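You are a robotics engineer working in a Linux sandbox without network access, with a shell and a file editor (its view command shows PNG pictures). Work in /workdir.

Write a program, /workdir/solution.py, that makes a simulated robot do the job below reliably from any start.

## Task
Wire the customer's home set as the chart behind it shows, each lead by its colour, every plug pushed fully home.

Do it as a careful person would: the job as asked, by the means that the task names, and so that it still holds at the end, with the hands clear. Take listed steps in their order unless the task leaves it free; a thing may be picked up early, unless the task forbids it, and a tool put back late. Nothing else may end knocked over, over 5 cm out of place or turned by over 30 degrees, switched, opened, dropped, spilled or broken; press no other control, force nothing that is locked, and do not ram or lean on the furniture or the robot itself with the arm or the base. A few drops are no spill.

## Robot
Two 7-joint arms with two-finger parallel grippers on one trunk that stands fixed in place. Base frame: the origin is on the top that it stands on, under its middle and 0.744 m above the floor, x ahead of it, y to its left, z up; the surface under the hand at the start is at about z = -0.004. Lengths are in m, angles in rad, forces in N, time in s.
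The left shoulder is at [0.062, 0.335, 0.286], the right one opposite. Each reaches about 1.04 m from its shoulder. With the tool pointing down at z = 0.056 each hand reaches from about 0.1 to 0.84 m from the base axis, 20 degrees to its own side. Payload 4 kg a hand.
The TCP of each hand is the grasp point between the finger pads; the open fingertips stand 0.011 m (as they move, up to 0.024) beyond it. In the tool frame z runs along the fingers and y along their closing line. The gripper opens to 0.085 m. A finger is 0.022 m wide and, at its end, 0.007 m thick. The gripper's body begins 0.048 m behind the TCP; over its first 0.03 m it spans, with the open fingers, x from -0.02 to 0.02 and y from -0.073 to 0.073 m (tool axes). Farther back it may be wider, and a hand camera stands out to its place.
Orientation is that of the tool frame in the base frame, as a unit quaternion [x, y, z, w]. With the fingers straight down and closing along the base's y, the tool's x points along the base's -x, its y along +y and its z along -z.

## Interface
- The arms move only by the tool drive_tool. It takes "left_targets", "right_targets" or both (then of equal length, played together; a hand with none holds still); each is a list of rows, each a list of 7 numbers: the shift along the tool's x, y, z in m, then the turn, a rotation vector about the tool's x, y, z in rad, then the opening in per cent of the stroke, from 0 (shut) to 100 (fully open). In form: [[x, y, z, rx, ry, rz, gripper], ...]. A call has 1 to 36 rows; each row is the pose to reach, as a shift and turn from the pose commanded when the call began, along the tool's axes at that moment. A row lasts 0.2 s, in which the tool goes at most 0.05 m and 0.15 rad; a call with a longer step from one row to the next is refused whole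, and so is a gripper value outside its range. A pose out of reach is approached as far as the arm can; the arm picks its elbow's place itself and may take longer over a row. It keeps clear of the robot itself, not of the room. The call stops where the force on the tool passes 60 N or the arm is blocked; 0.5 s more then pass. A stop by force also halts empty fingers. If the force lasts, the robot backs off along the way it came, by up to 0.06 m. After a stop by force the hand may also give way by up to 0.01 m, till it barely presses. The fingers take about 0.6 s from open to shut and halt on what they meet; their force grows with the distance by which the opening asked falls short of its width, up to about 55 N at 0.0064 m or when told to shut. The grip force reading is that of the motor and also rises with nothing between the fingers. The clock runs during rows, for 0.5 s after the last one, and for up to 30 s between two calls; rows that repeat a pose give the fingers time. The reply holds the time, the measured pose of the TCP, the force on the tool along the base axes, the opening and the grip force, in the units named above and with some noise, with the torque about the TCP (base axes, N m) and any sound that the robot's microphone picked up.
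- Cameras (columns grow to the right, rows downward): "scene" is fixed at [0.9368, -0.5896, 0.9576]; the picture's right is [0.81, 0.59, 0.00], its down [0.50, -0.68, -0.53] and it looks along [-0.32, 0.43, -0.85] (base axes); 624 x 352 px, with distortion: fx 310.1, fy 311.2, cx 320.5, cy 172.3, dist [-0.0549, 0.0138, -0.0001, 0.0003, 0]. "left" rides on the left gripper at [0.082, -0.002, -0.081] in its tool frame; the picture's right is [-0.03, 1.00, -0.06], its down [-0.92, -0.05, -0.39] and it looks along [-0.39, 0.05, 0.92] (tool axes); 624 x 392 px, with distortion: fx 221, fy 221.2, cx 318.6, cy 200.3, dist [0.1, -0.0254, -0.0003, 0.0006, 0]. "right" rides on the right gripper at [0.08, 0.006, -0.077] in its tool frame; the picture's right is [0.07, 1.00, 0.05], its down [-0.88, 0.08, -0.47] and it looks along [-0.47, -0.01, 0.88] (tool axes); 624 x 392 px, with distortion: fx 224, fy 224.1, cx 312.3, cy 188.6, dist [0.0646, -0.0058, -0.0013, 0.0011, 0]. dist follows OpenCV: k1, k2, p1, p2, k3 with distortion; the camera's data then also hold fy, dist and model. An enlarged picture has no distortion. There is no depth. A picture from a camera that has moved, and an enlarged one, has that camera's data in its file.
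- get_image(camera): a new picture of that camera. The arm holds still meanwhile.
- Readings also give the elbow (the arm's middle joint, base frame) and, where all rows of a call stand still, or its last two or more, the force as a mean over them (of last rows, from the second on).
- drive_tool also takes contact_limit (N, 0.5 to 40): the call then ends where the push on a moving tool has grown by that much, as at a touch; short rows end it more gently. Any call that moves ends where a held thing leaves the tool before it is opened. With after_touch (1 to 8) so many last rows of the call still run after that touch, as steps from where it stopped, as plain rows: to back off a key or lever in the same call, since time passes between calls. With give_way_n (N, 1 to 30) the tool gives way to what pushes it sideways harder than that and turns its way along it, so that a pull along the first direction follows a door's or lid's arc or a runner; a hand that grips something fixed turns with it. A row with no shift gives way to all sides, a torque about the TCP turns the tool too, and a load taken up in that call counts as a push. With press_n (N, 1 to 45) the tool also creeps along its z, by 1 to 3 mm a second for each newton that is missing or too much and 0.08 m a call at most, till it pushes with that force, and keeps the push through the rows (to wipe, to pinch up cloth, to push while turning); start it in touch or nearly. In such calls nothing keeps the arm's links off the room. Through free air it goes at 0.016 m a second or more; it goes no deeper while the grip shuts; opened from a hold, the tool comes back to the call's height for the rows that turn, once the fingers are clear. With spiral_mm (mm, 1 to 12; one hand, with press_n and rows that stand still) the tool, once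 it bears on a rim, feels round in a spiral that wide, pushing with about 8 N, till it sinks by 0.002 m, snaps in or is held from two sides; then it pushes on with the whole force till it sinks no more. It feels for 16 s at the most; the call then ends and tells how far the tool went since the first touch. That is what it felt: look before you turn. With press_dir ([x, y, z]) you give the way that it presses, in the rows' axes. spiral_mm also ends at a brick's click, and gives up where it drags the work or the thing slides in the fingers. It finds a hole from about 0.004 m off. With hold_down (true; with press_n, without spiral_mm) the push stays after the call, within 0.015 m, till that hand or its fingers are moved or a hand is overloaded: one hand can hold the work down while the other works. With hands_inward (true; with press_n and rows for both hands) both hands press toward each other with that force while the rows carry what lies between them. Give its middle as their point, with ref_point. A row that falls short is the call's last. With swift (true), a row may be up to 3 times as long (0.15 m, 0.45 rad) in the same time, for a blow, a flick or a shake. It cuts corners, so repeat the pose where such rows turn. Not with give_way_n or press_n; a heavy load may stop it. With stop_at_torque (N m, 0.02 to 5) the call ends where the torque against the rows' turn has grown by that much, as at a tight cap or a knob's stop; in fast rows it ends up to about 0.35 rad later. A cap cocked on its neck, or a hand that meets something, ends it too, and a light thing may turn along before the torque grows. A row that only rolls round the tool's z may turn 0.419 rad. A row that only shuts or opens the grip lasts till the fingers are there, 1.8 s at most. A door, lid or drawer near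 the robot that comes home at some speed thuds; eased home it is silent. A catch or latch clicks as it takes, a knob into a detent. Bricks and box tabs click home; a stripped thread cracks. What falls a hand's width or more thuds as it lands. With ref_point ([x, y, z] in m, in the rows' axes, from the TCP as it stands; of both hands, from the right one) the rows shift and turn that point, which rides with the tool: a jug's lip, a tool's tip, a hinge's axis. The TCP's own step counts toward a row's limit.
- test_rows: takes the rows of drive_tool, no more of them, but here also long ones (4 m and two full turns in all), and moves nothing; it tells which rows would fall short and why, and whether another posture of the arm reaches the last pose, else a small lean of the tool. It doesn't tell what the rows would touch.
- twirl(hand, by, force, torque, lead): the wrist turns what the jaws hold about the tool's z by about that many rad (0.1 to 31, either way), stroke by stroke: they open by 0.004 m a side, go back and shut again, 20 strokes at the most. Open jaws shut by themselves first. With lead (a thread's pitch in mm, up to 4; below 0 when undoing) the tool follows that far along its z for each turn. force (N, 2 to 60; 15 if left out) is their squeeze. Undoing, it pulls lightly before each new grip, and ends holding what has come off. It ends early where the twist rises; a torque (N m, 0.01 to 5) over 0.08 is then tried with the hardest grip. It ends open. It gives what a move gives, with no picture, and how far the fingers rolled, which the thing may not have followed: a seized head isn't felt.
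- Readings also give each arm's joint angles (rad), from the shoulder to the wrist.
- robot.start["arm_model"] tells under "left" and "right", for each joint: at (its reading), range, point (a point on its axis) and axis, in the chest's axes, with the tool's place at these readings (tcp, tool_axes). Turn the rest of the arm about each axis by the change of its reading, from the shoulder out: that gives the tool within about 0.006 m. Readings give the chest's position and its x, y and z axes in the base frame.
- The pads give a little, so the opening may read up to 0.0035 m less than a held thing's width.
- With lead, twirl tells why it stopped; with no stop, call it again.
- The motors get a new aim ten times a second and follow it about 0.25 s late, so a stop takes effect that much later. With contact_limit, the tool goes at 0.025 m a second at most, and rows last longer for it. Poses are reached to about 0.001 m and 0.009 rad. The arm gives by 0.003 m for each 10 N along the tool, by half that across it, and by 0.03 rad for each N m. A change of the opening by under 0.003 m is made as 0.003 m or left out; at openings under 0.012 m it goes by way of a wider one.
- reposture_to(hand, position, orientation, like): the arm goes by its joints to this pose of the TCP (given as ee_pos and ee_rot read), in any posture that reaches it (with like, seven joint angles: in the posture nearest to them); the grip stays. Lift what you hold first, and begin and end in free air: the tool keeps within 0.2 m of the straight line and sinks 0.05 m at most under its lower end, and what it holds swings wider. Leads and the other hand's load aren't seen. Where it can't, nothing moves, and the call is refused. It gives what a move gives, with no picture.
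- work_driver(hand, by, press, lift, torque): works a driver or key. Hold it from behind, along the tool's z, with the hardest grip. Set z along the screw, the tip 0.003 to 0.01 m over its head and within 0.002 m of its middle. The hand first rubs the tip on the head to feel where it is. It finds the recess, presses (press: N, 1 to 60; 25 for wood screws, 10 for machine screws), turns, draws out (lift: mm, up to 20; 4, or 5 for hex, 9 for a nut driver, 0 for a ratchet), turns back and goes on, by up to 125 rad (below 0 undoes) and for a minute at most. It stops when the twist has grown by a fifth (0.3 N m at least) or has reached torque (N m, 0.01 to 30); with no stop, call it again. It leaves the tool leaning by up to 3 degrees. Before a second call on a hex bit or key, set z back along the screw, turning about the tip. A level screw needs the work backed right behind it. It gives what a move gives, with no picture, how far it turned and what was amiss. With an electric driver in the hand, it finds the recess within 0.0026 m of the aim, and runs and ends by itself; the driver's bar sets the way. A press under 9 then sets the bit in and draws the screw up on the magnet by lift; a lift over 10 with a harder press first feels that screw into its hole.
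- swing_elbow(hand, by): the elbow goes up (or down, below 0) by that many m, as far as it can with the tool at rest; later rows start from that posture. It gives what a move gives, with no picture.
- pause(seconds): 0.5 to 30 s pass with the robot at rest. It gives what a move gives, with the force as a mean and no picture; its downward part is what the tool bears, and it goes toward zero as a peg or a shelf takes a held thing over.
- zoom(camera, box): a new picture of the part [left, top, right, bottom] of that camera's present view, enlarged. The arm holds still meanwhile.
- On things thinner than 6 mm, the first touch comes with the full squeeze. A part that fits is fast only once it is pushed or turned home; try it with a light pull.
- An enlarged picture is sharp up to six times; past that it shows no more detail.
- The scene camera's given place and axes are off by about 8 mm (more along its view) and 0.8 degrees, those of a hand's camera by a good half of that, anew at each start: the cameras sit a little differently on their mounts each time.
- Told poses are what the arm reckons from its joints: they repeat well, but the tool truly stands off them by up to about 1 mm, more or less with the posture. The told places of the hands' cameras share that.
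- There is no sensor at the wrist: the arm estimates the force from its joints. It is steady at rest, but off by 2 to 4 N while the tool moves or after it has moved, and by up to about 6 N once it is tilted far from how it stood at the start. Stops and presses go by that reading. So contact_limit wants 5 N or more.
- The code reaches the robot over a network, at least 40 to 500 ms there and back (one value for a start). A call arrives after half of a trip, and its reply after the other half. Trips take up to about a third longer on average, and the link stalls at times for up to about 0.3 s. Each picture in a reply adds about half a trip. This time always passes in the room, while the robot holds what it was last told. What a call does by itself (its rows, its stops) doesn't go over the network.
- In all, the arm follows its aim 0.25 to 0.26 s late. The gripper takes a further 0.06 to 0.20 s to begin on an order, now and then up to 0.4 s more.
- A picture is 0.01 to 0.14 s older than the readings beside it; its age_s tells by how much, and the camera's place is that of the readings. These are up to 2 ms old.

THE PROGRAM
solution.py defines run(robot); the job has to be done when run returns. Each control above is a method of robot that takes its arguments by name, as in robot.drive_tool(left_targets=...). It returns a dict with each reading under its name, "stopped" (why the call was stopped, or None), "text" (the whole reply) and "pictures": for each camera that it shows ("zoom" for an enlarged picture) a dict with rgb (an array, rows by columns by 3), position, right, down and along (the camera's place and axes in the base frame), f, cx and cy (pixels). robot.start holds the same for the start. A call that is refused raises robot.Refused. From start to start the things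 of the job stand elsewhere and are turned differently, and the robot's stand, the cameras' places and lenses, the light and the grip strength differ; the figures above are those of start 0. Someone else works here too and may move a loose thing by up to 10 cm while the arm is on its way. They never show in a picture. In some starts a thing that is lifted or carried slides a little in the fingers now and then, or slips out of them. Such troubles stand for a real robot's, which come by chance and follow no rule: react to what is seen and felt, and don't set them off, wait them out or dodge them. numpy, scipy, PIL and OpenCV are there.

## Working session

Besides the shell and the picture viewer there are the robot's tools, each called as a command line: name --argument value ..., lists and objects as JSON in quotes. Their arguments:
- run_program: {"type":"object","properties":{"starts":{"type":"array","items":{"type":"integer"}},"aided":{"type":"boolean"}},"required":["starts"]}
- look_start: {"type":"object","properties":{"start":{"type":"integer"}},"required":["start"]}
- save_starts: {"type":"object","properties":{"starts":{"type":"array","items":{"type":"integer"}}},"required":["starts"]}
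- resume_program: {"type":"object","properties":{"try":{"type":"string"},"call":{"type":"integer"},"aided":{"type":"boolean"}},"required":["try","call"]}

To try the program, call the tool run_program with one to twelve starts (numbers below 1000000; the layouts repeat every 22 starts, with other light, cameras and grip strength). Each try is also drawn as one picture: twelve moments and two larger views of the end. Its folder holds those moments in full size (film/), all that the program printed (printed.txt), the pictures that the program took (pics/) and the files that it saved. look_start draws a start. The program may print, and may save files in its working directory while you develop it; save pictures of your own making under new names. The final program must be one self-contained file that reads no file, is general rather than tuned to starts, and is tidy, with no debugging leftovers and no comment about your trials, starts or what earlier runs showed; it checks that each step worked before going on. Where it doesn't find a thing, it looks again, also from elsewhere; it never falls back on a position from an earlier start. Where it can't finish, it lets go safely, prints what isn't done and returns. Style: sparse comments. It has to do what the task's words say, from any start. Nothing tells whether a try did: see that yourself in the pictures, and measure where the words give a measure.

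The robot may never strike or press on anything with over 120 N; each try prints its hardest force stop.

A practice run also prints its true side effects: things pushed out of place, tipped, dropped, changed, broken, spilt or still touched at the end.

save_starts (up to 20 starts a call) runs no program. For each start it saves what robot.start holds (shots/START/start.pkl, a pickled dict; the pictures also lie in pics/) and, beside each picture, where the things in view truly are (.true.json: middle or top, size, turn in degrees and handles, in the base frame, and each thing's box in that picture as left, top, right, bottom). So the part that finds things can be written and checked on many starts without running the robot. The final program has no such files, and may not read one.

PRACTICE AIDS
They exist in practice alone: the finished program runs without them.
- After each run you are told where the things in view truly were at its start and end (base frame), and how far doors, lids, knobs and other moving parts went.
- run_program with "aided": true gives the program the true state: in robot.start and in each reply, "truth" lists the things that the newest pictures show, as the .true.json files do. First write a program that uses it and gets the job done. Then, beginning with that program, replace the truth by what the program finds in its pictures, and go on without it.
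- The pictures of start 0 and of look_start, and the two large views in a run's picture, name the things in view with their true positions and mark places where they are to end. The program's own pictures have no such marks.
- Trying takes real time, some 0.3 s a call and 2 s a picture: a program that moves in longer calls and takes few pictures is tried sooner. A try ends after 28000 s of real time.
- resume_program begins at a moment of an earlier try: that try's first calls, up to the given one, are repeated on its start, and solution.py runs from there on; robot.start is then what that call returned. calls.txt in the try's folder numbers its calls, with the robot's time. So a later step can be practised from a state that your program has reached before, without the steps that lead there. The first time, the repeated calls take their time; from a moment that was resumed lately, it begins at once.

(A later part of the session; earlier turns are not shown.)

```bash
cd /workdir && cat src/f_plug.py src/h_grasp.py
```

```text
# Plugs. A plug's origin is the middle of its body's front; its x runs back towards the cable.

@dataclass(frozen=True)
class Kind:
    socket: str
    body: tuple
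    nose: tuple
    boot: float = 0.009

    @functools.cache
    def parts(self):
        """Point clouds whose hulls are the body, the boot and the nose."""
        ring = np.array([(0, np.cos(a), np.sin(a)) for a in (np.arange(16) + 0.5) * np.pi / 8])

        def section(x, width, height, rounding):
            if self.socket == "round":
                width, rounding = height, height / 2
            return [x, 0, 0] + ring * rounding + np.sign(ring) * ([0, width / 2, height / 2] - np.r_[rounding])

        (length, width, height), (reach, *nose) = self.body, self.nose
        cut = 0.0003 if self.socket == "round" else 0.0008
        body = [section(x, width - less, height - less, 0.0012)
                for x, less in ((0, 2 * cut), (cut, 0), (length - cut, 0), (length, 2 * cut))]
        boot = [section(length + x, d, d, d / 2) for x, d in ((0, 0.0088), (self.boot, 0.0057))]
        tip = [section(x, nose[0], nose[1] - less, 0.0002)
               for x, less in ((0, 0), (0.002 - reach, 0), (-reach, 0.003))]
        return np.vstack(body), np.vstack(boot), np.vstack(tip)


NETWORK = Kind("square", (0.027, 0.0146, 0.0128), (0.0115, 0.0115, 0.008))
KINDS = {"black": Kind("round", (0.027, 0.0115, 0.0115), (0.009, 0.005, 0.005)),
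         "white": Kind("flat", (0.027, 0.0202, 0.0116), (0.009, 0.0135, 0.005)),
         "green": NETWORK, "blue": NETWORK, "red": NETWORK, "yellow": NETWORK}


@dataclass(eq=False)
class Plug:
    colour: str
    state: np.ndarray  # x, y, z, heading, pitch, roll, scale
    score: float = 0.0

    @property
    def kind(self):
        return KINDS[self.colour]

    @property
    def heading(self):
        return wrap(self.state[3])

    @property
    def axes(self):
        return Rotation.from_euler("ZYX", self.state[3:6]).as_matrix()

    @property
    def middle(self):
        return self.place([self.kind.body[0] / 2, 0, 0])

    @property
    def tail(self):
        return self.place([self.kind.body[0] + self.kind.boot, 0, 0])

    @property
    def on_side(self):
        return np.cos(2 * self.state[5]) < 0

    @property
    def lowest(self):
        return self.place(np.vstack(self.kind.parts()))[:, 2].min()

    def place(self, points):
        return self.state[:3] + self.state[6] * np.asarray(points) @ self.axes.T

    def flipped(self):
        return Plug(self.colour, np.r_[self.place([self.kind.body[0], 0, 0]), self.heading + np.pi, 0, 0, 1])

    def turned(self, pitch, roll):
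        plug = Plug(self.colour, np.r_[self.state[:4], pitch, roll, 1])
        plug.state[:3] += self.middle - plug.middle
        return plug

    def settle(self, table, eye):
        """Lays a plug that was seen all but on the table right on it."""
        self.state[5] = wrap(2 * self.state[5]) / 2 * (self.kind.socket != "round")
        self.state[4:6] *= np.abs(self.state[4:6]) > (0.06, 0.1)
        if self.lowest - table < 0.0025:
            ray = self.middle - eye
            self.state[:3] -= ray * (self.lowest - table) / ray[2]

    def mask(self, view, grow=0.0):
        mask = np.zeros(view.rgb.shape[:2], np.uint8)
        for part in self.kind.parts():
            outline = cv2.convexHull(np.int32(np.round(view.project(self.place(part)))))
            cv2.fillConvexPoly(mask, outline, 1)
        pixels = int(grow * view.f / np.linalg.norm(self.middle - view.eye))
        return cv2.dilate(mask, cv2.getStructuringElement(cv2.MORPH_ELLIPSE, (2 * pixels + 1,) * 2)) > 0


def over(values, limit, softness):
    return np.clip((values - limit) / softness + 0.5, 0, 1)


def tint(difference):
    """Lightness, hue in degrees and strength of a difference of log colours."""
    red, green, blue = np.moveaxis(difference, -1, 0)
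    a, b = (red - green) / np.sqrt(2), (red + green - 2 * blue) / np.sqrt(6)
    return (red + green + blue) / 3, np.degrees(np.arctan2(b, a)), np.hypot(a, b)


def colour_cast(views, bench):
    """The log colour of white to a camera, judged by the lightest of the devices' tops."""
    patch = grid(0.022 * UP, bench.normal, np.arange(-0.02, -0.005, 0.001), bench.along, np.arange(-0.012, 0.012, 0.001))
    tops = np.vstack([socket.centre + patch for socket in bench.sockets])
    seen = np.vstack([view.sample(tops, view.unhidden()).reshape(-1, 3) for view in views])
    lightest = np.log(seen[seen.sum(1) >= np.nanpercentile(seen.sum(1), 80)] + 10)
    return np.median(lightest - lightest[:, 1:2], 0)


def colour_maps(view, bench):
    """For each lead's colour, how much each pixel shows it, judged against the table nearby."""
    if view.colours is None:
        height, width = view.rgb.shape[:2]
        ground, hidden = view.ground(bench.table), view.hand_mask()
        depth = (ground - view.eye) @ view.axes[:, 2]
        bare = bench.holds(ground) & ~hidden
        bare = bare if bare.sum() > 500 else ~hidden
        table = np.where(bare[..., None], view.rgb, np.median(view.rgb[bare], 0)).astype(np.uint8)
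        shrink = min(31 * np.median(depth) / (0.08 * view.f), 1.0)
        table = cv2.resize(table, None, fx=shrink, fy=shrink, interpolation=cv2.INTER_NEAREST)
        table = cv2.medianBlur(cv2.copyMakeBorder(table, *[15] * 4, cv2.BORDER_REFLECT), 31)
        table = np.log(cv2.resize(np.float32(table[15:-15, 15:-15]), (width, height)) + 10) - view.cast
        smooth = np.log(cv2.GaussianBlur(np.float32(view.rgb), (0, 0), 0.7) + 10) - view.cast
        light, hue, strength = tint(smooth - table)
        vivid, warm = strength + 0.25 * np.minimum(light, 0), strength * np.cos(np.radians(hue - 35))
        _, own_hue, own_strength = tint(smooth)
        reddish = over(57 + 10 * np.minimum(own_strength, 1), own_hue, 6)
        # Strong light washes out the leads as it does the table.
        contrast = np.interp(np.exp(table.mean(2)), (200, 248), (1, 0.22))
        yellow = np.array([1, 1, -2]) / np.sqrt(6)
        sallow = over(smooth @ yellow, np.clip(-0.8 * table @ yellow, 0.03 + 0.02 * contrast, 0.11), 0.03)
        neutral = warm / tint(table)[2].clip(0.1, 0.25)

        def band(low, high, least):
            return over(hue, low, 6) * over(high, hue, 6) * over(vivid / (0.55 + 0.45 * contrast), least, least / 2)

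        maps = {"red": band(-10, 66, 0.34) * reddish, "green": band(89, 175, 0.13), "blue": band(-150, -80, 0.14),
                "yellow": band(40, 89, 0.1 - 0.3 * np.clip(light, -0.3, 0)) * sallow * (1 - reddish)}
        plain = np.clip(1 - sum(maps.values()), 0, 1)
        maps["black"] = plain * over(0.5 * neutral - light, 0.75, 0.3) * over(-light, 0.25, 0.2)
        maps["white"] = plain * over(warm / contrast + 0.4 * light, 0.085, 0.06) * over(light, -0.2, 0.2)
        maps["glare"] = plain * over(light, 0.08, 0.06)
        view.colours = {colour: np.float32(np.where(hidden, np.nan, shown)) for colour, shown in maps.items()}
    return view.colours


CELL = 0.0015


def plug_template(kind, heading):
    offsets = CELL * np.mgrid[-24:25, -24:25]
    x = offsets[0] * np.cos(heading) + offsets[1] * np.sin(heading)
    y = np.abs(offsets[1] * np.cos(heading) - offsets[0] * np.sin(heading))
    end, side = kind.body[0] / 2, kind.body[1] / 2
    zones = [(0.8, -end, end, -1, side), (0.2, end, end + 0.016, -1, 0.002),
             (-0.3, end + 0.002, end + 0.014, 0.005, side + 0.004),
             (-0.3, -end - 0.02, -end - 0.001, -1, 0.004), (-0.25, -end, end, side + 0.002, side + 0.007)]
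    template = 0
    for weight, x0, x1, y0, y1 in zones:
        zone = over(x, x0, CELL) * over(x1, x, CELL) * over(y, y0, CELL) * over(y1, y, CELL)
        template = template + weight * zone / zone.sum()
    return np.float32(template)


def guess_plugs(views, bench, colour, plans):
    """Rough poses of the loose plugs of a colour on a stack of level grids, best first."""
    shown = []
    for view in views:
        image = colour_maps(view, bench)[colour].copy()
        for plug in bench.plugged():
            image[plug.mask(view, 0.003)] = 0
        shown.append([view.sample(plan, image) for plan in plans])
    shown = (np.nansum(shown, 0) / np.maximum(np.isfinite(shown).sum(0), len(views) * 0.67).round()) ** len(views)
    shown = np.float32(shown * bench.holds(plans, 0.003))
    if shown.sum() < 30:
        return []
    headings = np.radians(np.arange(-180, 180, 10))
    templates = [plug_template(KINDS[colour], heading) for heading in headings]
    scores = np.array([[cv2.filter2D(layer, -1, template, borderType=cv2.BORDER_CONSTANT) for layer in shown]
                       for template in templates]) * bench.holds(plans)
    best = scores == ndimage.maximum_filter(scores, (7, 5, 5, 5), mode=("wrap", *3 * ["constant"]))
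    guesses = []
    for k, *at in sorted(np.argwhere(best & (scores > 0.5 - 0.08 * len(views))), key=lambda at: -scores[tuple(at)]):
        guesses.append(bench.lying(colour, plans[tuple(at)], bench.heading + headings[k]))
        guesses[-1].state[2] = plans[tuple(at)][2]
    return guesses


def find_plugs(view, bench, colour):
    """The plugs of a colour that a picture shows lying on the table, best first."""
    plan = grid(bench.point(0, bench.local(view.eye)[1], KINDS[colour].body[2] / 2), bench.normal,
                np.arange(-0.045, 0.31, CELL), bench.along, np.arange(-0.3, 0.3, CELL))
    return distinct([fit_plug(guess, [view], bench, LYING) for guess in guess_plugs([view], bench, colour, plan[None])[:8]])


def locate_plug(rough, views, bench):
    """The exact pose of a plug in close views, at whatever height and on whichever side it rests."""
    span = np.arange(-0.075, 0.075, CELL)
    plans = np.array([grid(rough.middle + rise * UP, bench.normal, span, bench.along, span)
                      for rise in np.arange(0, 0.045, 0.004)])

    def near(plug):
        rise = plug.middle[2] - rough.middle[2]
        return np.linalg.norm((plug.middle - rough.middle)[:2]) < (0.011 if rough.score else 0.05) + 0.6 * rise

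    def best(guesses, leeway):
        fits = [fit_plug(guess, views, bench, leeway) for guess in guesses]
        return max(fits, key=lambda plug: plug.score * (plug.lowest > bench.table - 0.005))

    plug = best([rough, rough.flipped(), *[*filter(near, guess_plugs(views, bench, rough.colour, plans))][:4]], ANYHOW)
    rolls = (0,) if plug.kind.socket == "round" else (0, -0.8, 0.8, np.pi / 2)
    tumbled = best([plug.turned(0, roll) for roll in rolls] + [plug.turned(-0.4, 0), plug.turned(0.4, 0)], TUMBLED)
    return tumbled if tumbled.score > 1.08 * plug.score else plug


def distinct(plugs):
    kept = []
    for plug in sorted(plugs, key=lambda plug: -plug.score):
        if plug.score > LEAST_SCORE and all(np.linalg.norm(plug.middle - other.middle) > 0.0105
                                            for other in kept):
            kept.append(plug)
    return kept


def outline(plug, view):
    """Points on a plug's outline in its own axes, their normals in the picture, and their part."""
    parts = plug.kind.parts()
    pixels = [np.float32(view.project(plug.place(part))) for part in parts]
    rims = [cv2.convexHull(p, returnPoints=False)[:, 0] for p in pixels]
    from_behind = (view.eye - plug.state[:3]) @ plug.axes[:, 0] > -0.01
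    spacing = max(0.0009 * view.f / np.linalg.norm(plug.middle - view.eye), 1.0)
    found = []
    for number, covers in enumerate(([1] if from_behind else [1, 2], [0], [0])):
        loop = np.r_[rims[number], rims[number][0]]
        sides = np.diff(pixels[number][loop], axis=0)
        run = np.r_[0, np.cumsum(np.linalg.norm(sides, axis=1))]
        at = np.arange(0, run[-1], spacing)
        points = np.transpose([np.interp(at, run, c) for c in parts[number][loop].T])
        normals = unit(sides)[np.searchsorted(run, at, "right") - 1, ::-1] * [1, -1]
        seen = np.ones(len(at), bool)
        for other in covers:
            rim = pixels[other][rims[other]]
            outward = unit(np.roll(rim, -1, 0) - rim)[:, ::-1] * [1, -1]
            beyond = view.project(plug.place(points)) @ outward.T - (rim * outward).sum(1)
            seen &= beyond.max(1) > spacing
        found.append((points[seen], normals[seen], np.full(seen.sum(), number)))
    return [np.concatenate(column) for column in zip(*found)]


def edge_evidence(plug, view, bench, offsets):
    """How much the picture looks like the plug's edge at these offsets from its outline."""
    points, normals, part = outline(plug, view)
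    pixels = view.project(plug.place(points))
    per_metre = view.f / ((plug.middle - view.eye) @ view.axes[:, 2])
    lines = np.float32(pixels[:, None] + normals[:, None] * offsets[:, None] * per_metre)
    shown, rgb = (cv2.remap(image, lines, None, cv2.INTER_LINEAR, borderValue=(np.nan,) * 4)
                  for image in (colour_maps(view, bench)[plug.colour], view.unhidden()))

    def step(values, blur):
        sigma = max(blur, 0.8 / per_metre) / (offsets[1] - offsets[0])
        slope = ndimage.gaussian_filter1d(values, sigma, 1, order=1, mode="nearest", truncate=2.5)
        return np.nan_to_num(2.5 * sigma * slope)

    contrast = np.linalg.norm(step(np.sqrt(rgb / 255), 0.00015), axis=2)
    contrast /= contrast + 0.06
    falls = np.clip(-step(shown, 0.0004), -0.3, 1)
    evidence = np.where(part[:, None] < 2, contrast * (0.6 + falls), 0.8 * contrast)
    nudged = [view.project(Plug(plug.colour, plug.state + d).place(points)) for d in 1e-5 * np.eye(7)]
    motion = ((nudged - pixels) * normals).sum(2).T / (1e-5 * per_metre)
    seen = np.isfinite(shown[:, len(offsets) // 2])
    return evidence[seen], motion[seen]


LYING = (0.01, 0.01, 0.0002, 0.3, 0.01, 0.01, 0.02)
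ANYHOW = (0.01, 0.01, 0.002, 0.3, 0.08, 0.15, 0.03)
TUMBLED = (0.01, 0.01, 0.005, 0.3, 0.3, 0.5, 0.02)
GUIDED = (0.004, 0.002, 0.0002, 0.03, 0.01, 0.01, 0.005)
LEAST_SCORE = 0.4


def fit_plug(plug, views, bench, leeway, reach=0.004):
    """Moves a plug's model onto its outline in the pictures, and scores the match."""
    start, plug = plug.state, Plug(plug.colour, plug.state.copy())
    stiffness = np.diag(1 / np.square(leeway))
    for spread in np.geomspace(reach / 2, 0.00025, 6):
        offsets = np.arange(-1, 1.01, 0.04) * (0.001 + 2 * spread)
        evidence, motion = map(np.vstack, zip(*(edge_evidence(plug, v, bench, offsets) for v in views)))
        if len(evidence) < 10:
            return plug
        change = np.zeros(7)
        for _ in range(6):
            near = np.exp(-0.5 * ((offsets - (motion @ change)[:, None]) / spread) ** 2)
            votes = evidence ** 4 * near / (near.sum(1, keepdims=True) + 1e-9)
            total = votes.sum(1) + 1e-12
            weights = total / (total + 0.02) / (0.0006 + spread) ** 2
            pull = motion.T @ (weights * (votes @ offsets) / total) + stiffness @ (start - plug.state)
            change = np.linalg.solve(motion.T * weights @ motion + stiffness, pull)
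        plug.state += change
    length, width, _ = plug.kind.body
    inside = plug.place(grid(0, np.eye(3)[0], np.linspace(0.1, 0.9, 12) * length,
                             np.eye(3)[1], np.linspace(-0.38, 0.38, 6) * width))
    filled, glare = (np.array([view.sample(inside, colour_maps(view, bench)[colour]) for view in views])
                     for colour in (plug.colour, "glare"))
    filled = np.maximum(filled, 0.6 * glare)
    plug.score = (evidence * near).max(1).mean() * np.nansum(filled) / max(np.isfinite(filled).sum(), 36)
    return plug


# Grasps

WIDEST_TURN = 2.1


def trace_cable(points, start):
    """Thins the points seen of a cable; gives each its heading and its distance along the cable from start."""
    flat = points[:, :2] @ [1, 1j]
    near = np.abs(np.unique(np.round(flat / 0.007))[:, None] * 0.007 - flat) < 0.009
    weights = near / near.sum(1, keepdims=True)
    offsets = flat - (weights @ flat)[:, None]
    moment = (weights * offsets ** 2).sum(1)
    slim = np.abs(moment) > np.maximum(0.65 * (weights * np.abs(offsets) ** 2).sum(1), 0.003 ** 2)
    nodes = np.r_[start[:2] @ [1, 1j], weights @ flat]
    gaps = np.abs(nodes[:, None] - nodes)
    distances = dijkstra(gaps + 8 * np.maximum(gaps - 0.014, 0), indices=0)[1:]
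    return list(zip((weights @ points)[slim], np.angle(moment[slim]) / 2, distances[slim]))


class Relief:
    """How high the leads lie around a spot on a plug's cable, the plug itself left out."""

    PIXEL = 0.0005

    def __init__(self, bench, spot, plug, views, others):
        span = np.arange(-0.09, 0.09, self.PIXEL)
        plan = grid(np.r_[spot[:2], bench.table], np.eye(3)[1], span, np.eye(3)[0], span)
        self.corner, self.table = plan[0, 0, :2], bench.table
        levels, unknown, seen = np.arange(CABLE / 2, 0.036, CABLE), 63, []
        for view in views:
            maps = colour_maps(view, bench)
            code = np.uint8(sum(~(maps[colour] < 0.5) << bit for bit, colour in enumerate(COLOURS)))
            code[bench.local(view.ground(bench.table))[0] < 0.003] = 0
            code[plug.mask(view, 0.001)] = unknown
            seen.append([cv2.remap(code, np.float32(view.project(plan + z * UP)), None,
                                   cv2.INTER_NEAREST, borderValue=unknown) for z in levels])
        agreed = np.bitwise_and.reduce(seen) * ((np.array(seen) != unknown).sum(0) > 1)
        support = ndimage.gaussian_filter(np.float32(agreed > 0), (0, 8, 8))
        agreed *= support >= ndimage.maximum_filter1d(support, 7, 0)
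        tops = np.float32(levels + CABLE / 2)[:, None, None]
        self.heights = ndimage.grey_opening((tops * (agreed > 0)).max(0), 3)
        own = agreed >> COLOURS.index(plug.colour) & 1
        self.foreign = ndimage.grey_opening((tops * (agreed > 0) * (1 - own)).max(0), 5)
        own = (tops * own).max(0)[::2, ::2]
        self.cable = trace_cable((plan[::2, ::2] + (own[..., None] - CABLE / 2) * UP)[own > 0], spot)
        for other in others:
            for part in map(other.place, other.kind.parts()):
                hull = cv2.convexHull(np.int32(np.round((part[:, :2] - self.corner) / self.PIXEL)))
                cover = cv2.fillConvexPoly(np.zeros_like(self.heights), hull, part[:, 2].max() - bench.table)
                self.heights, self.foreign = np.maximum([self.heights, self.foreign], cover)
        self.padded = ndimage.grey_dilation(self.heights, 5)

    def at(self, layer, points):
        cells = np.round((points[..., :2] - self.corner) / self.PIXEL).astype(int).clip(0, len(layer) - 1)
        return layer[cells[..., 1], cells[..., 0]] + self.table

    def bycatch(self, point, heading, half):
        """How surely fingers that far to each side of a point would take another lead along."""
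        gap = grid(point, level(heading), np.arange(-0.014, 0.012, 0.001),
                   level(heading + np.pi / 2), np.arange(-half, half, 0.001))
        beside, above = self.at(self.foreign, gap) > point[2] - 0.004, self.at(self.heights, gap) > point[2] + 0.016
        return min(beside.sum() / 40, 1) + min(above.sum() / 40, 1)


@dataclass
class Grasp:
    pose: np.ndarray
    plug: Plug
    width: float
    opening: float
    square: bool  # square on the body's rear, as plugging in needs it
    cost: float = 0.0

    @property
    def tip(self):
        return self.pose[:3] + finger_reach(self.width) * axes_of(self.pose)[:, 2]

    def closed(self):
        """The grasp once the fingers have turned the plug square to themselves."""
        plug, across = replace(self.plug, state=self.plug.state.copy()), axes_of(self.pose)[:, 1]
        pivot = [(self.tip - plug.state[:3]) @ plug.axes[:, 0], 0, 0]
        plug.state[3] += wrap(2 * (np.arctan2(across[0], -across[1]) - plug.heading)) / 2
        if self.square:
            plug.state[5] = -across[2]
        plug.state[:3] += self.plug.place(pivot) - plug.place(pivot)
        plug.state[:3] += across * (across @ (self.pose[:3] - plug.state[:3]))
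        return replace(self, plug=plug)

    def hand_for(self, goal):
        swing = goal.axes @ self.plug.axes.T
        point = goal.state[:3] + swing @ (self.pose[:3] - self.plug.state[:3])
        return pose_of(point, swing @ axes_of(self.pose))

    def plug_at(self, pose):
        swing = axes_of(pose) @ axes_of(self.pose).T
        point = pose[:3] + swing @ (self.plug.state[:3] - self.pose[:3])
        angles = Rotation.from_matrix(swing @ self.plug.axes).as_euler("ZYX")
        return Plug(self.plug.colour, np.r_[point, angles, self.plug.state[6]])


def plug_sites(plug):
    """Where the fingers could close: point, heading, the two lines they would press on, square, cost."""
    def flanks(start, end, width, height):
        width, height = (height, width) if plug.on_side else (width, height)
        shoulder = 0 if plug.kind.socket == "round" else height / 2 - 0.0025
        return upright.place(grid(shoulder * UP, np.eye(3)[1], width * np.array([-0.5, 0.5]),
                                  np.eye(3)[0], np.arange(start + 0.001, end, 0.002)))

    upright = plug.turned(plug.state[4], wrap(4 * plug.state[5]) / 4)
    body, nose = flanks(0, *plug.kind.body), flanks(-plug.kind.nose[0], 0, *plug.kind.nose[1:])
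    level_enough = not plug.on_side and abs(plug.state[4]) < 0.3
    for behind, cost in ((0.018, 0), (0.021, 0.03), (0.015, 0.05), (0.024, 0.2), (0.028, 0.4),
                         (0.011, 0.1), (0.004, 0.2), (-0.004, 0.5), (0.032, 0.6), (-0.013, 1.5)):
        for askew in (0, -0.3, 0.3, -0.6, 0.6, -0.85, 0.85):
            yield (plug.place([behind, 0, 0]), plug.heading + askew, body if behind > -0.01 else nose,
                   level_enough and 0.014 < behind < (0.025 if askew else 0.03), cost + abs(askew))


def cable_sites(relief, spot):
    for point, heading, distance in relief.cable:
        if 0.004 < distance < 0.06 and point[2] < spot[2] + 0.009:
            point = np.r_[point[:2], max(point[2] - CABLE, relief.table + CABLE / 2)]
            flanks = grid(point + 0.0015 * UP, level(heading + np.pi / 2), CABLE * np.array([-0.5, 0.5]),
                          level(heading), np.arange(-0.018, 0.018, 0.0005))
            for askew in (0, -0.45, 0.45, -0.8, 0.8):
                yield point, heading + askew, flanks, False, 0.5 + 5 * distance + abs(askew)


def fingertips(gap):
    """Points on the underside of the open fingers, from the middle between their tips."""
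    ys = np.r_[np.linspace(-0.0015, 0.007, 7), 0.01, 0.014, 0.017] + gap / 2
    zs = np.r_[np.zeros(7), -0.008, -0.012, -0.027]
    return np.array([(x, side * y, z) for x in np.linspace(-0.011, 0.011, 13)
                     for y, z in zip(ys, zs) for side in (-1, 1)])


def possible_grasps(plug, sites, relief, whim):
    """Grasps from above, each as deep as what lies around allows."""
    pitch, roll = np.reshape(np.meshgrid((-0.2, -0.1, 0, 0.08, 0.15, 0.21, 0.26, 0.3, 0.37, 0.45, 0.55, 0.68),
                                         (0, -0.13, 0.13, -0.27, 0.27)), (2, -1))
    solid = plug.place(np.vstack([np.linspace(part, part[::-1] * [1, 0, 0] + part * [0, 1, 1], 8).reshape(-1, 3)
                                  for part in plug.kind.parts()]))
    for point, heading, flanks, square, cost in sites:
        if abs(wrap(heading)) > WIDEST_TURN:
            heading, square = heading + np.pi, False
        tools = Rotation.from_euler("ZXY", np.c_[0 * roll + heading, roll, -pitch]).as_matrix() * [1, -1, -1]
        width = np.linalg.norm(flanks[0, 0] - flanks[1, 0])
        near = (np.vstack([solid, *flanks]) - point) @ turn(heading * UP)
        half = np.abs(near[(np.abs(near[:, :2]) < (0.0125, 0.03)).all(1), 1]).max(initial=width / 2)
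        cost += whim()
        for play, risk in ((0.003, 0), (0.0016, 0.15)):
            risk += 1.5 * relief.bycatch(point, heading, half + play)
            tips = fingertips(2 * (half + play)) @ tools.swapaxes(1, 2)
            drop = np.minimum(point[2] + tips[..., 2].min(1) - relief.table - 0.0004, 0.0055)
            ends = point - (drop / tools[:, 2, 2])[:, None] * tools[:, :, 2]
            tips += ends[:, None]
            lift, safe_lift = (np.maximum(relief.at(layer, tips) - tips[..., 2], 0).max(1)
                               for layer in (relief.heights, relief.padded))
            lift = np.where(safe_lift < 0.005, safe_lift, lift)
            ends[:, 2] += lift
            on_pad = (flanks - ends[:, None, None]) @ tools[:, None]
            between = np.abs(on_pad[..., 0]) < 0.0105
            bite = np.sort(-on_pad[..., 2] * between)[..., -3].min(1)
            depth, covered = drop - lift, between[:, 0].sum(1)
            costs = cost + risk + 30 * lift + 0.6 * np.minimum((safe_lift - lift) / 0.006, 1)
            costs += np.clip(1 - bite / 0.004, 0, 1) + 1.5 * np.abs(roll) + 0.6 * np.abs(pitch - 0.06)
            points = ends - finger_reach(width) * tools[:, :, 2]
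            for i in np.flatnonzero(bite > 0.001):
                firm = square and not roll[i] and abs(pitch[i]) < 0.4 and depth[i] > (0.002 if covered[i] > 5 else 0.004)
                yield Grasp(pose_of(points[i], tools[i]), plug, width, 2 * (half + play), firm, costs[i])
```

```bash
cd /workdir && cat src/g_lead.py src/i_plan.py; cat devlog.py
```

```text
# Leads. A place on the table is a complex number: distance from the devices + i * distance along the row.

CABLE, CABLE_LENGTH, STRIDE = 0.004, 0.375, 0.005


def nearest_view(views, plugs):
    middle = np.mean([plug.place([0.1, 0, 0]) for plug in plugs], 0)
    return min(views, key=lambda view: np.linalg.norm(view.eye - middle))


def apparent(view, bench, point):
    return bench.place(on_level(view.eye, point, bench.table + CABLE / 2))


def follow_cable(view, bench, plug, mate=None):
    """Beam search for the apparent places of a cable, from a plug's tail to its mate's."""
    def outlet(plug):
        tail = apparent(view, bench, plug.tail)
        return tail, STRIDE * np.exp(1j * np.angle(tail - apparent(view, bench, plug.middle)))

    maps = colour_maps(view, bench)
    likely = np.maximum(cv2.GaussianBlur(maps[plug.colour], (0, 0), 1.2), 0.55 * np.max([maps[c] for c in COLOURS], 0))
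    (start, way), (goal, back) = outlet(plug), outlet(mate or plug)
    paths, costs, best = np.array([[start - way, start]]), np.zeros(1), (np.inf, None)
    bends = np.linspace(-0.6, 0.6, 11)
    for left in np.arange(CABLE_LENGTH, -0.05, -STRIDE):
        ways = np.outer(paths[:, -1] - paths[:, -2], np.exp(1j * bends))
        ends = paths[:, -1:] + ways
        seen = view.sample(bench.spot(ends, CABLE / 2), likely)
        seen = np.where(np.isfinite(seen) & (ends.real > -0.01), seen, 0.55)
        costs, ends, ways = (costs[:, None] + 0.8 - seen + 2 * bends ** 2).ravel(), ends.ravel(), ways.ravel()
        short, askew = np.abs([ends - goal, ways + back]) * bool(mate)
        order = np.argsort(costs + 300 * np.maximum(short - left - 0.03, 0))
        cells = np.round(ends / 0.004) + np.pi * np.round(np.angle(ways) / 0.3)
        kept = order[first_of_each(cells[order])[:1000]]
        final = (costs + (left / 0.02) ** 2 + 300 * short + 400 * askew)[kept]
        paths, costs = np.c_[paths[kept // len(bends)], ends[kept]], costs[kept]
        if final.min() < best[0]:
            best = final.min(), paths[final.argmin(), 1:]
    return best[1]


class Floor:
    """Where the leads run and how they cross.

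    covers[a, b] tells that lead a lies on lead b somewhere; links[a, b] sums the signs of their
    crossings, and is beyond 1 or -1 where they are hooked into each other.
    """

    def __init__(self, bench, views, loose):
        self.bench, self.traces, self.strands = bench, {}, {}
        self.plugs = {s: loose.get(s) or bench.seated(s) for s in bench.sockets if s.filled or s in loose}
        leads = [tuple(socket for socket in self.plugs if socket.colour == colour) for colour in COLOURS]
        for lead in filter(None, leads):
            view = nearest_view(views, [self.plugs[socket] for socket in lead])
            places, heights = self.course(view, lead)
            places += (bench.place(view.eye) - places) * (heights - CABLE / 2) / bench.local(view.eye)[2]
            points = bench.spot(places, heights)
            self.strands.update(zip(lead, (points, points[::-1])))
        self.covers, self.links = np.zeros((len(leads),) * 2, bool), np.zeros((len(leads),) * 2, np.int8)
        for a, b in itertools.combinations(np.flatnonzero([*map(len, leads)]), 2):
            first, second = (bench.place(self.strands[leads[k][0]]).imag for k in (a, b))
            if np.abs(first[:, None] - second).min() < 0.01:
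                view = nearest_view(views, [self.plugs[socket] for socket in leads[a] + leads[b]])
                self.covers[a, b], self.covers[b, a], self.links[a, b] = self.relate(view, leads[a], leads[b])
        self.links += self.links.T

    def course(self, view, lead):
        """Apparent places and likely heights along a lead, from one plug's front to the other's."""
        plugs = [self.plugs[socket] for socket in lead]
        if (view, lead) not in self.traces:
            self.traces[view, lead] = follow_cable(view, self.bench, *plugs)
        first, last = ([apparent(view, self.bench, plug.place([x, 0, 0])) for x in np.arange(0, 0.034, STRIDE)]
                       for plug in plugs)
        places = np.r_[first, self.traces[view, lead], last[::-1]]
        sag = np.interp(STRIDE * np.arange(len(places)), (0.04, 0.15), (1, 0))
        rises = [self.bench.local(plug.middle)[2] - CABLE / 2 for plug in plugs]
        return places, CABLE / 2 + np.dot(rises, [sag, sag[::-1]])

    def relate(self, view, *leads):
        """Whether the first lead lies on the second, the second on the first, and their link."""
        def extended(lead):
            # Each plug is taken as lifted and drawn straight in, so that all ends stand in one row.
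            places, heights = self.course(view, lead)
            middles = self.bench.place(np.array([self.plugs[socket].middle for socket in lead]))
            inner, row = 1j * places[[0, -1]].imag - 0.1, 1j * middles.imag - 0.2
            lifted = np.maximum(heights[[0, -1]], 0.015) + 0.01 * middles.real
            return (np.r_[row[0], inner[0], places, inner[1], row[1]],
                    np.r_[lifted[[0, 0]], heights[:-1], lifted[[1, 1]]])

        (a, a_heights), (b, b_heights) = map(extended, leads)
        da, db, apart = np.diff(a)[:, None], np.diff(b), b[:-1] - a[:-1, None]
        sense = (da.conj() * db).imag + 1e-15
        on_a, on_b = (apart.conj() * db).imag / sense, (apart.conj() * da).imag / sense
        i, j = np.nonzero((np.floor(on_a) == 0) & (np.floor(on_b) == 0))
        real = (np.minimum(i, j) > 1) & (i < len(a) - 3) & (j < len(b) - 3)
        if not real.any():
            return False, False, 0
        maps, reach = colour_maps(view, self.bench), np.linspace(-0.4, 0.4, 5)
        probes = (a[i] + on_a[i, j] * da[i, 0])[:, None] + np.c_[da[i] * reach, db[j, None] * reach]
        votes = view.sample(self.bench.spot(probes, CABLE / 2), maps[leads[0][0].colour] - maps[leads[1][0].colour])
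        votes = np.where(real, np.nan_to_num(votes).mean(1), np.sign(a_heights[i] - b_heights[j]))
        on_top = votes + 0.3 * np.sign(votes[real].sum()) > 0
        return on_top[real].any(), (~on_top[real]).any(), np.sign(sense[i, j]) @ np.where(on_top, 1, -1)

    def half(self, socket):
        """The places of a socket's plug and of the half of the lead next to it."""
        return self.bench.place(np.array_split(self.strands[socket], 2)[0])

    def crowding(self, colour, places):
        return sum(hindrance(self.half(s), s.filled, places) for s in self.strands if s.colour != colour)


def hindrance(strand, plugged, places):
    """How much a plug with its half of a lead bars the fingers from a plug at each of the places."""
    strand = np.complex64(strand)[..., None]
    tall = over(0.1 if plugged else 0.04, np.abs(strand - strand[..., :1, :]), 0.03)
    return ((1.3 + 4 * tall) * over(0.018 + 0.01 * tall, np.abs(strand - np.complex64(places)), 0.024)).max(-2)


# The order of the moves

AWKWARD, READY, PLUGGED = range(3)
TANGLE, BEAM = 8, 1200

# Each field has a first axis that counts layouts; spots tells for each plug the number of its place.
Layouts = collections.namedtuple("Layouts", "spots covers links")


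def between(places, starts, goals):
    """Which of the places lie between a start and its goal, along the row."""
    return (places - goals[:, None]).imag * (places - np.reshape(starts, (-1, 1))).imag < 0


def likely_halves(end, mates):
    """The course of a lead's half from one end, for each place of its other end."""
    angles, half = np.linspace(-0.08, 1.8, 24), (mates[:, None] - end) / 2
    bulge = 0.9 * np.sqrt(np.maximum((0.52 * CABLE_LENGTH) ** 2 - np.abs(half) ** 2, 0.002))
    return end + half * (1 - np.cos(angles)) + bulge * np.sin(angles)


def hooks(links):
    return np.maximum(np.abs(links) - 1, 0)


def promising(spent, ahead):
    """Orders layouts by their likely cost, with those that have got furthest mixed in."""
    cheap, far = (np.argsort(np.argsort(weight * spent + ahead)) for weight in (1, 0.2))
    return np.argsort(np.minimum(cheap, 6 * far))


class Agenda:
    """Orders the moves so that no lead gets twisted, taut, hooked into another or laid on a loose plug.

    The places are where the plugs are now, their homes, and spare ones. states[i, p] tells how plug i
    would lie at place p, and ways[p, q] that one arm gets from place p to place q.
    """

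    def __init__(self, sockets, floor, places, states, ways, remote, fatigue):
        self.places, self.states, self.remote, self.fatigue = places, states, remote, fatigue
        self.numbers = numbers = np.arange(len(sockets))
        self.homes = numbers + len(sockets)
        self.leads = np.array([COLOURS.index(socket.colour) for socket in sockets])
        self.mates = ((self.leads == self.leads[:, None]) & (numbers != numbers[:, None])).argmax(1)
        self.sides = np.sign(numbers - self.mates)
        self.ways = ways & (np.arange(len(places)) > self.homes[-1])
        self.bars = np.array([hindrance(likely_halves(place, places), plugged, places)
                              for place, plugged in zip(places, states.max(0) == PLUGGED)])
        self.flanks = places.imag + 0.02 * self.sides[:, None]
        for i, (socket, side) in enumerate(zip(sockets, self.sides)):
            if socket in floor.strands:
                self.bars[i, self.mates[i]] = hindrance(floor.half(socket), socket.filled, places)
                self.flanks[i, i] = side * (side * floor.half(socket).imag).max()
        self.now = Layouts(np.uint8(numbers[None]), floor.covers[None], (floor.links * (hooks(floor.links) > 0))[None])

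    def strain(self, i, span, loose_ends):
        """What it costs if plug i comes to lie that far from its mate."""
        return (TANGLE * over(0.025, span.imag * self.sides[i], 0.04) + 30 * np.maximum(np.abs(span) - 0.24, 0)
                + 4 * np.maximum(np.abs(span.imag) - 0.13, 0) * loose_ends)

    def barred(self, spots, i, at):
        return self.bars[spots, spots[:, self.mates], at[:, None]] * (self.leads != self.leads[i])

    def moves(self, layouts, i):
        """Each move of plug i: the layout that it starts from, its cost, and the layout that it leaves."""
        mate, lead, state, lanes = self.mates[i], self.leads[i], self.states[i], self.places.imag
        here, home = lanes[:, None], lanes[self.homes[i]]
        allowed = self.ways & (np.abs(lanes - (here + home) / 2) < np.abs(here - home) / 2 + 0.11)
        allowed &= (state[:, None] < PLUGGED) & ((np.abs(lanes - here) > 0.025) | (state[:, None] == AWKWARD))
        allowed[:, self.homes[i]] = state == READY
        rows, goals = np.nonzero(allowed[layouts.spots[:, i]])
        spots, covers, links = after = Layouts(*(field[rows] for field in layouts))
        places, loose = self.places[spots], self.states[self.numbers, spots] < PLUGGED
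        goal, staging, others = self.places[goals], state[goals] < PLUGGED, self.leads != lead

        waiting = np.interp(self.places.real, (0.1, 0.16, 0.2), (0, 0.1, 0.6))[layouts.spots].sum(1)
        costs = 1 + (waiting + 0.5 * hooks(layouts.links).sum((1, 2)))[rows]
        costs += self.barred(spots, i, spots[:, i]).sum(1) + staging * (self.barred(spots, i, goals).sum(1) + self.fatigue[i])
        costs += self.strain(i, goal - places[:, mate], 1 * staging + loose[:, mate])

        crossed = between(places, places[:, i], goal) & others
        turns = (crossed * self.sides) @ (self.leads[:, None] == np.arange(len(COLOURS)))
        hooked = hooks(links[:, lead])
        link = links[:, lead] + (hooked > 0) * turns * self.sides[i] * np.sign(goal.imag - places[:, i].imag)[:, None]
        eased, beneath = hooks(link) < hooked, covers[:, :, lead] | (hooked > 0)
        costs += (crossed * (TANGLE * (beneath & ~eased)[:, self.leads] + 0.2 * ~loose)).sum(1)
        costs += np.abs(goal - places[:, i]) * (1.5 * (beneath[:, self.leads] & loose).sum(1) + 15 * hooks(link).sum(1))

        inside = (self.flanks[self.numbers, spots] - goal[:, None].imag) * self.sides > -0.01
        inside &= inside[:, self.mates] & others
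        untouched = (spots[:, [i, mate]] == [i, mate]).all(1) & loose[:, mate]
        costs += untouched * (TANGLE * self.remote[i] + 3 * self.remote[mate] * (inside & beneath[:, self.leads]).any(1))

        covered = inside & ~beneath[:, self.leads] | crossed
        covers[:, lead, self.leads] |= covered | covered[:, self.mates]
        covers[:, lead] &= ~eased
        covers[:, :, lead] |= eased
        links[:, lead] = links[:, :, lead] = link * (hooks(link) > 0)
        spots[:, i] = goals
        return rows, costs, *after

    def outlook(self, spots, covers, links):
        """A guess at what finishing from each layout costs."""
        lanes, states = self.places.imag[spots], self.states[self.numbers, spots]
        costs = (1.1 * (PLUGGED - states) + 6 * np.abs(lanes - self.places.imag[self.homes])).sum(1)
        costs += 2 * hooks(links).sum((1, 2))
        plugged = states == PLUGGED
        for i in self.numbers:
            barred = self.barred(spots, i, spots[:, i])
            costs += ~plugged[:, i] * np.where(plugged, barred, np.minimum(barred, 0.4)).sum(1)
        for i, j in itertools.combinations(self.numbers, 2):
            up, down = covers[:, self.leads[i], self.leads[j]], covers[:, self.leads[j], self.leads[i]]
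            costs += (lanes[:, i] > lanes[:, j]) * (0.2 + TANGLE * ((up | plugged[:, j]) & (down | plugged[:, i])))
        return costs

    def plan(self, reluctance):
        """Beam search to the end of the job; each move is the number of a plug and that of a place."""
        layouts, spent, plans, best = self.now, np.zeros(1), [[]], (np.inf, None)
        while len(spent) and len(plans[0]) < 45:
            found = []
            for i in self.numbers:
                rows, costs, *after = self.moves(layouts, i)
                costs += spent[rows] + (0 if plans[0] else reluctance[i])
                ahead = self.outlook(*after)
                good = promising(costs, ahead)[:4 * BEAM]
                found.append([field[good] for field in (ahead, costs, rows, np.full(len(rows), i), *after)])
            ahead, spent, rows, moved, spots, covers, links = map(np.concatenate, zip(*found))
            lanes, states = self.places.imag[spots], self.states[self.numbers, spots]
            kinds = np.c_[states, lanes.argsort(1), np.searchsorted(self.places.imag[self.homes], lanes), links.sum(1)]
            order = promising(spent, ahead)
            kept = order[first_of_each(kinds[order] @ np.sqrt(np.pi + np.arange(kinds.shape[1])))[:BEAM]]
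            plans = {k: plans[rows[k]] + [(moved[k], spots[k, moved[k]])] for k in kept}
            to_do = (PLUGGED - states[kept]).sum(1)
            best = min([best, *((spent[k], plans[k]) for k in kept[to_do == 0])])
            kept = kept[(to_do > 0) & (spent[kept] + to_do < best[0])]
            layouts, spent, plans = Layouts(spots[kept], covers[kept], links[kept]), spent[kept], [plans[k] for k in kept]
        self.cost = best[0]  # dev
        return best[1] or plans[0]




# ---- development wrapper
import pickle, traceback, time as _time
np.set_printoptions(precision=4, suppress=True, linewidth=200)
cv2.setNumThreads(1)
def _plain(v):
    if isinstance(v, (list, tuple)): return [_plain(x) for x in v]
    if isinstance(v, dict): return {k: _plain(x) for k, x in v.items()}
    if isinstance(v, (Plug, Grasp, Bench, Wall, Socket)): return {'__c': type(v).__name__, **_plain(vars(v))}
    if isinstance(v, Exception): return '' if isinstance(v, Trouble) else repr(v) + str([(f.name, f.lineno) for f in traceback.extract_tb(v.__traceback__)[1:]])
    return v
def note(what, **kw):
    pickle.dump(('note', what, dict(_plain(kw), cpu=_time.process_time())), _Rec.f); _Rec.f.flush()
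class _Rec:
    def __init__(s, r):
        s.r = r; s.start = r.start; s.Refused = r.Refused; _Rec.f = open('log.pkl', 'wb'); s.n = 0; s.truth = None
        s.save('start', {}, r.start)
    def save(s, name, kw, rep):
        rep = dict(rep, n=s.n); rep['pictures'] = {k: dict(p, rgb=cv2.imencode('.jpg', p['rgb'], [cv2.IMWRITE_JPEG_QUALITY, 95, cv2.IMWRITE_JPEG_SAMPLING_FACTOR, cv2.IMWRITE_JPEG_SAMPLING_FACTOR_444])[1].tobytes()) for k, p in rep.get('pictures', {}).items()}
        pickle.dump((name, kw, rep), s.f); s.f.flush(); s.truth = rep.get('truth')
    def __getattr__(s, name):
        def call(**kw):
            s.n += 1
            try: rep = getattr(s.r, name)(**kw)
            except s.Refused as e:
                s.save(name, kw, {'refused': str(e)}); raise
            s.save(name, kw, rep); return rep
        return call
_run = run
def run(robot):
    try: _run(_Rec(robot))
    except Exception as e: print('CRASH', repr(e), [(f.name, f.lineno) for f in traceback.extract_tb(e.__traceback__)[1:]])
```

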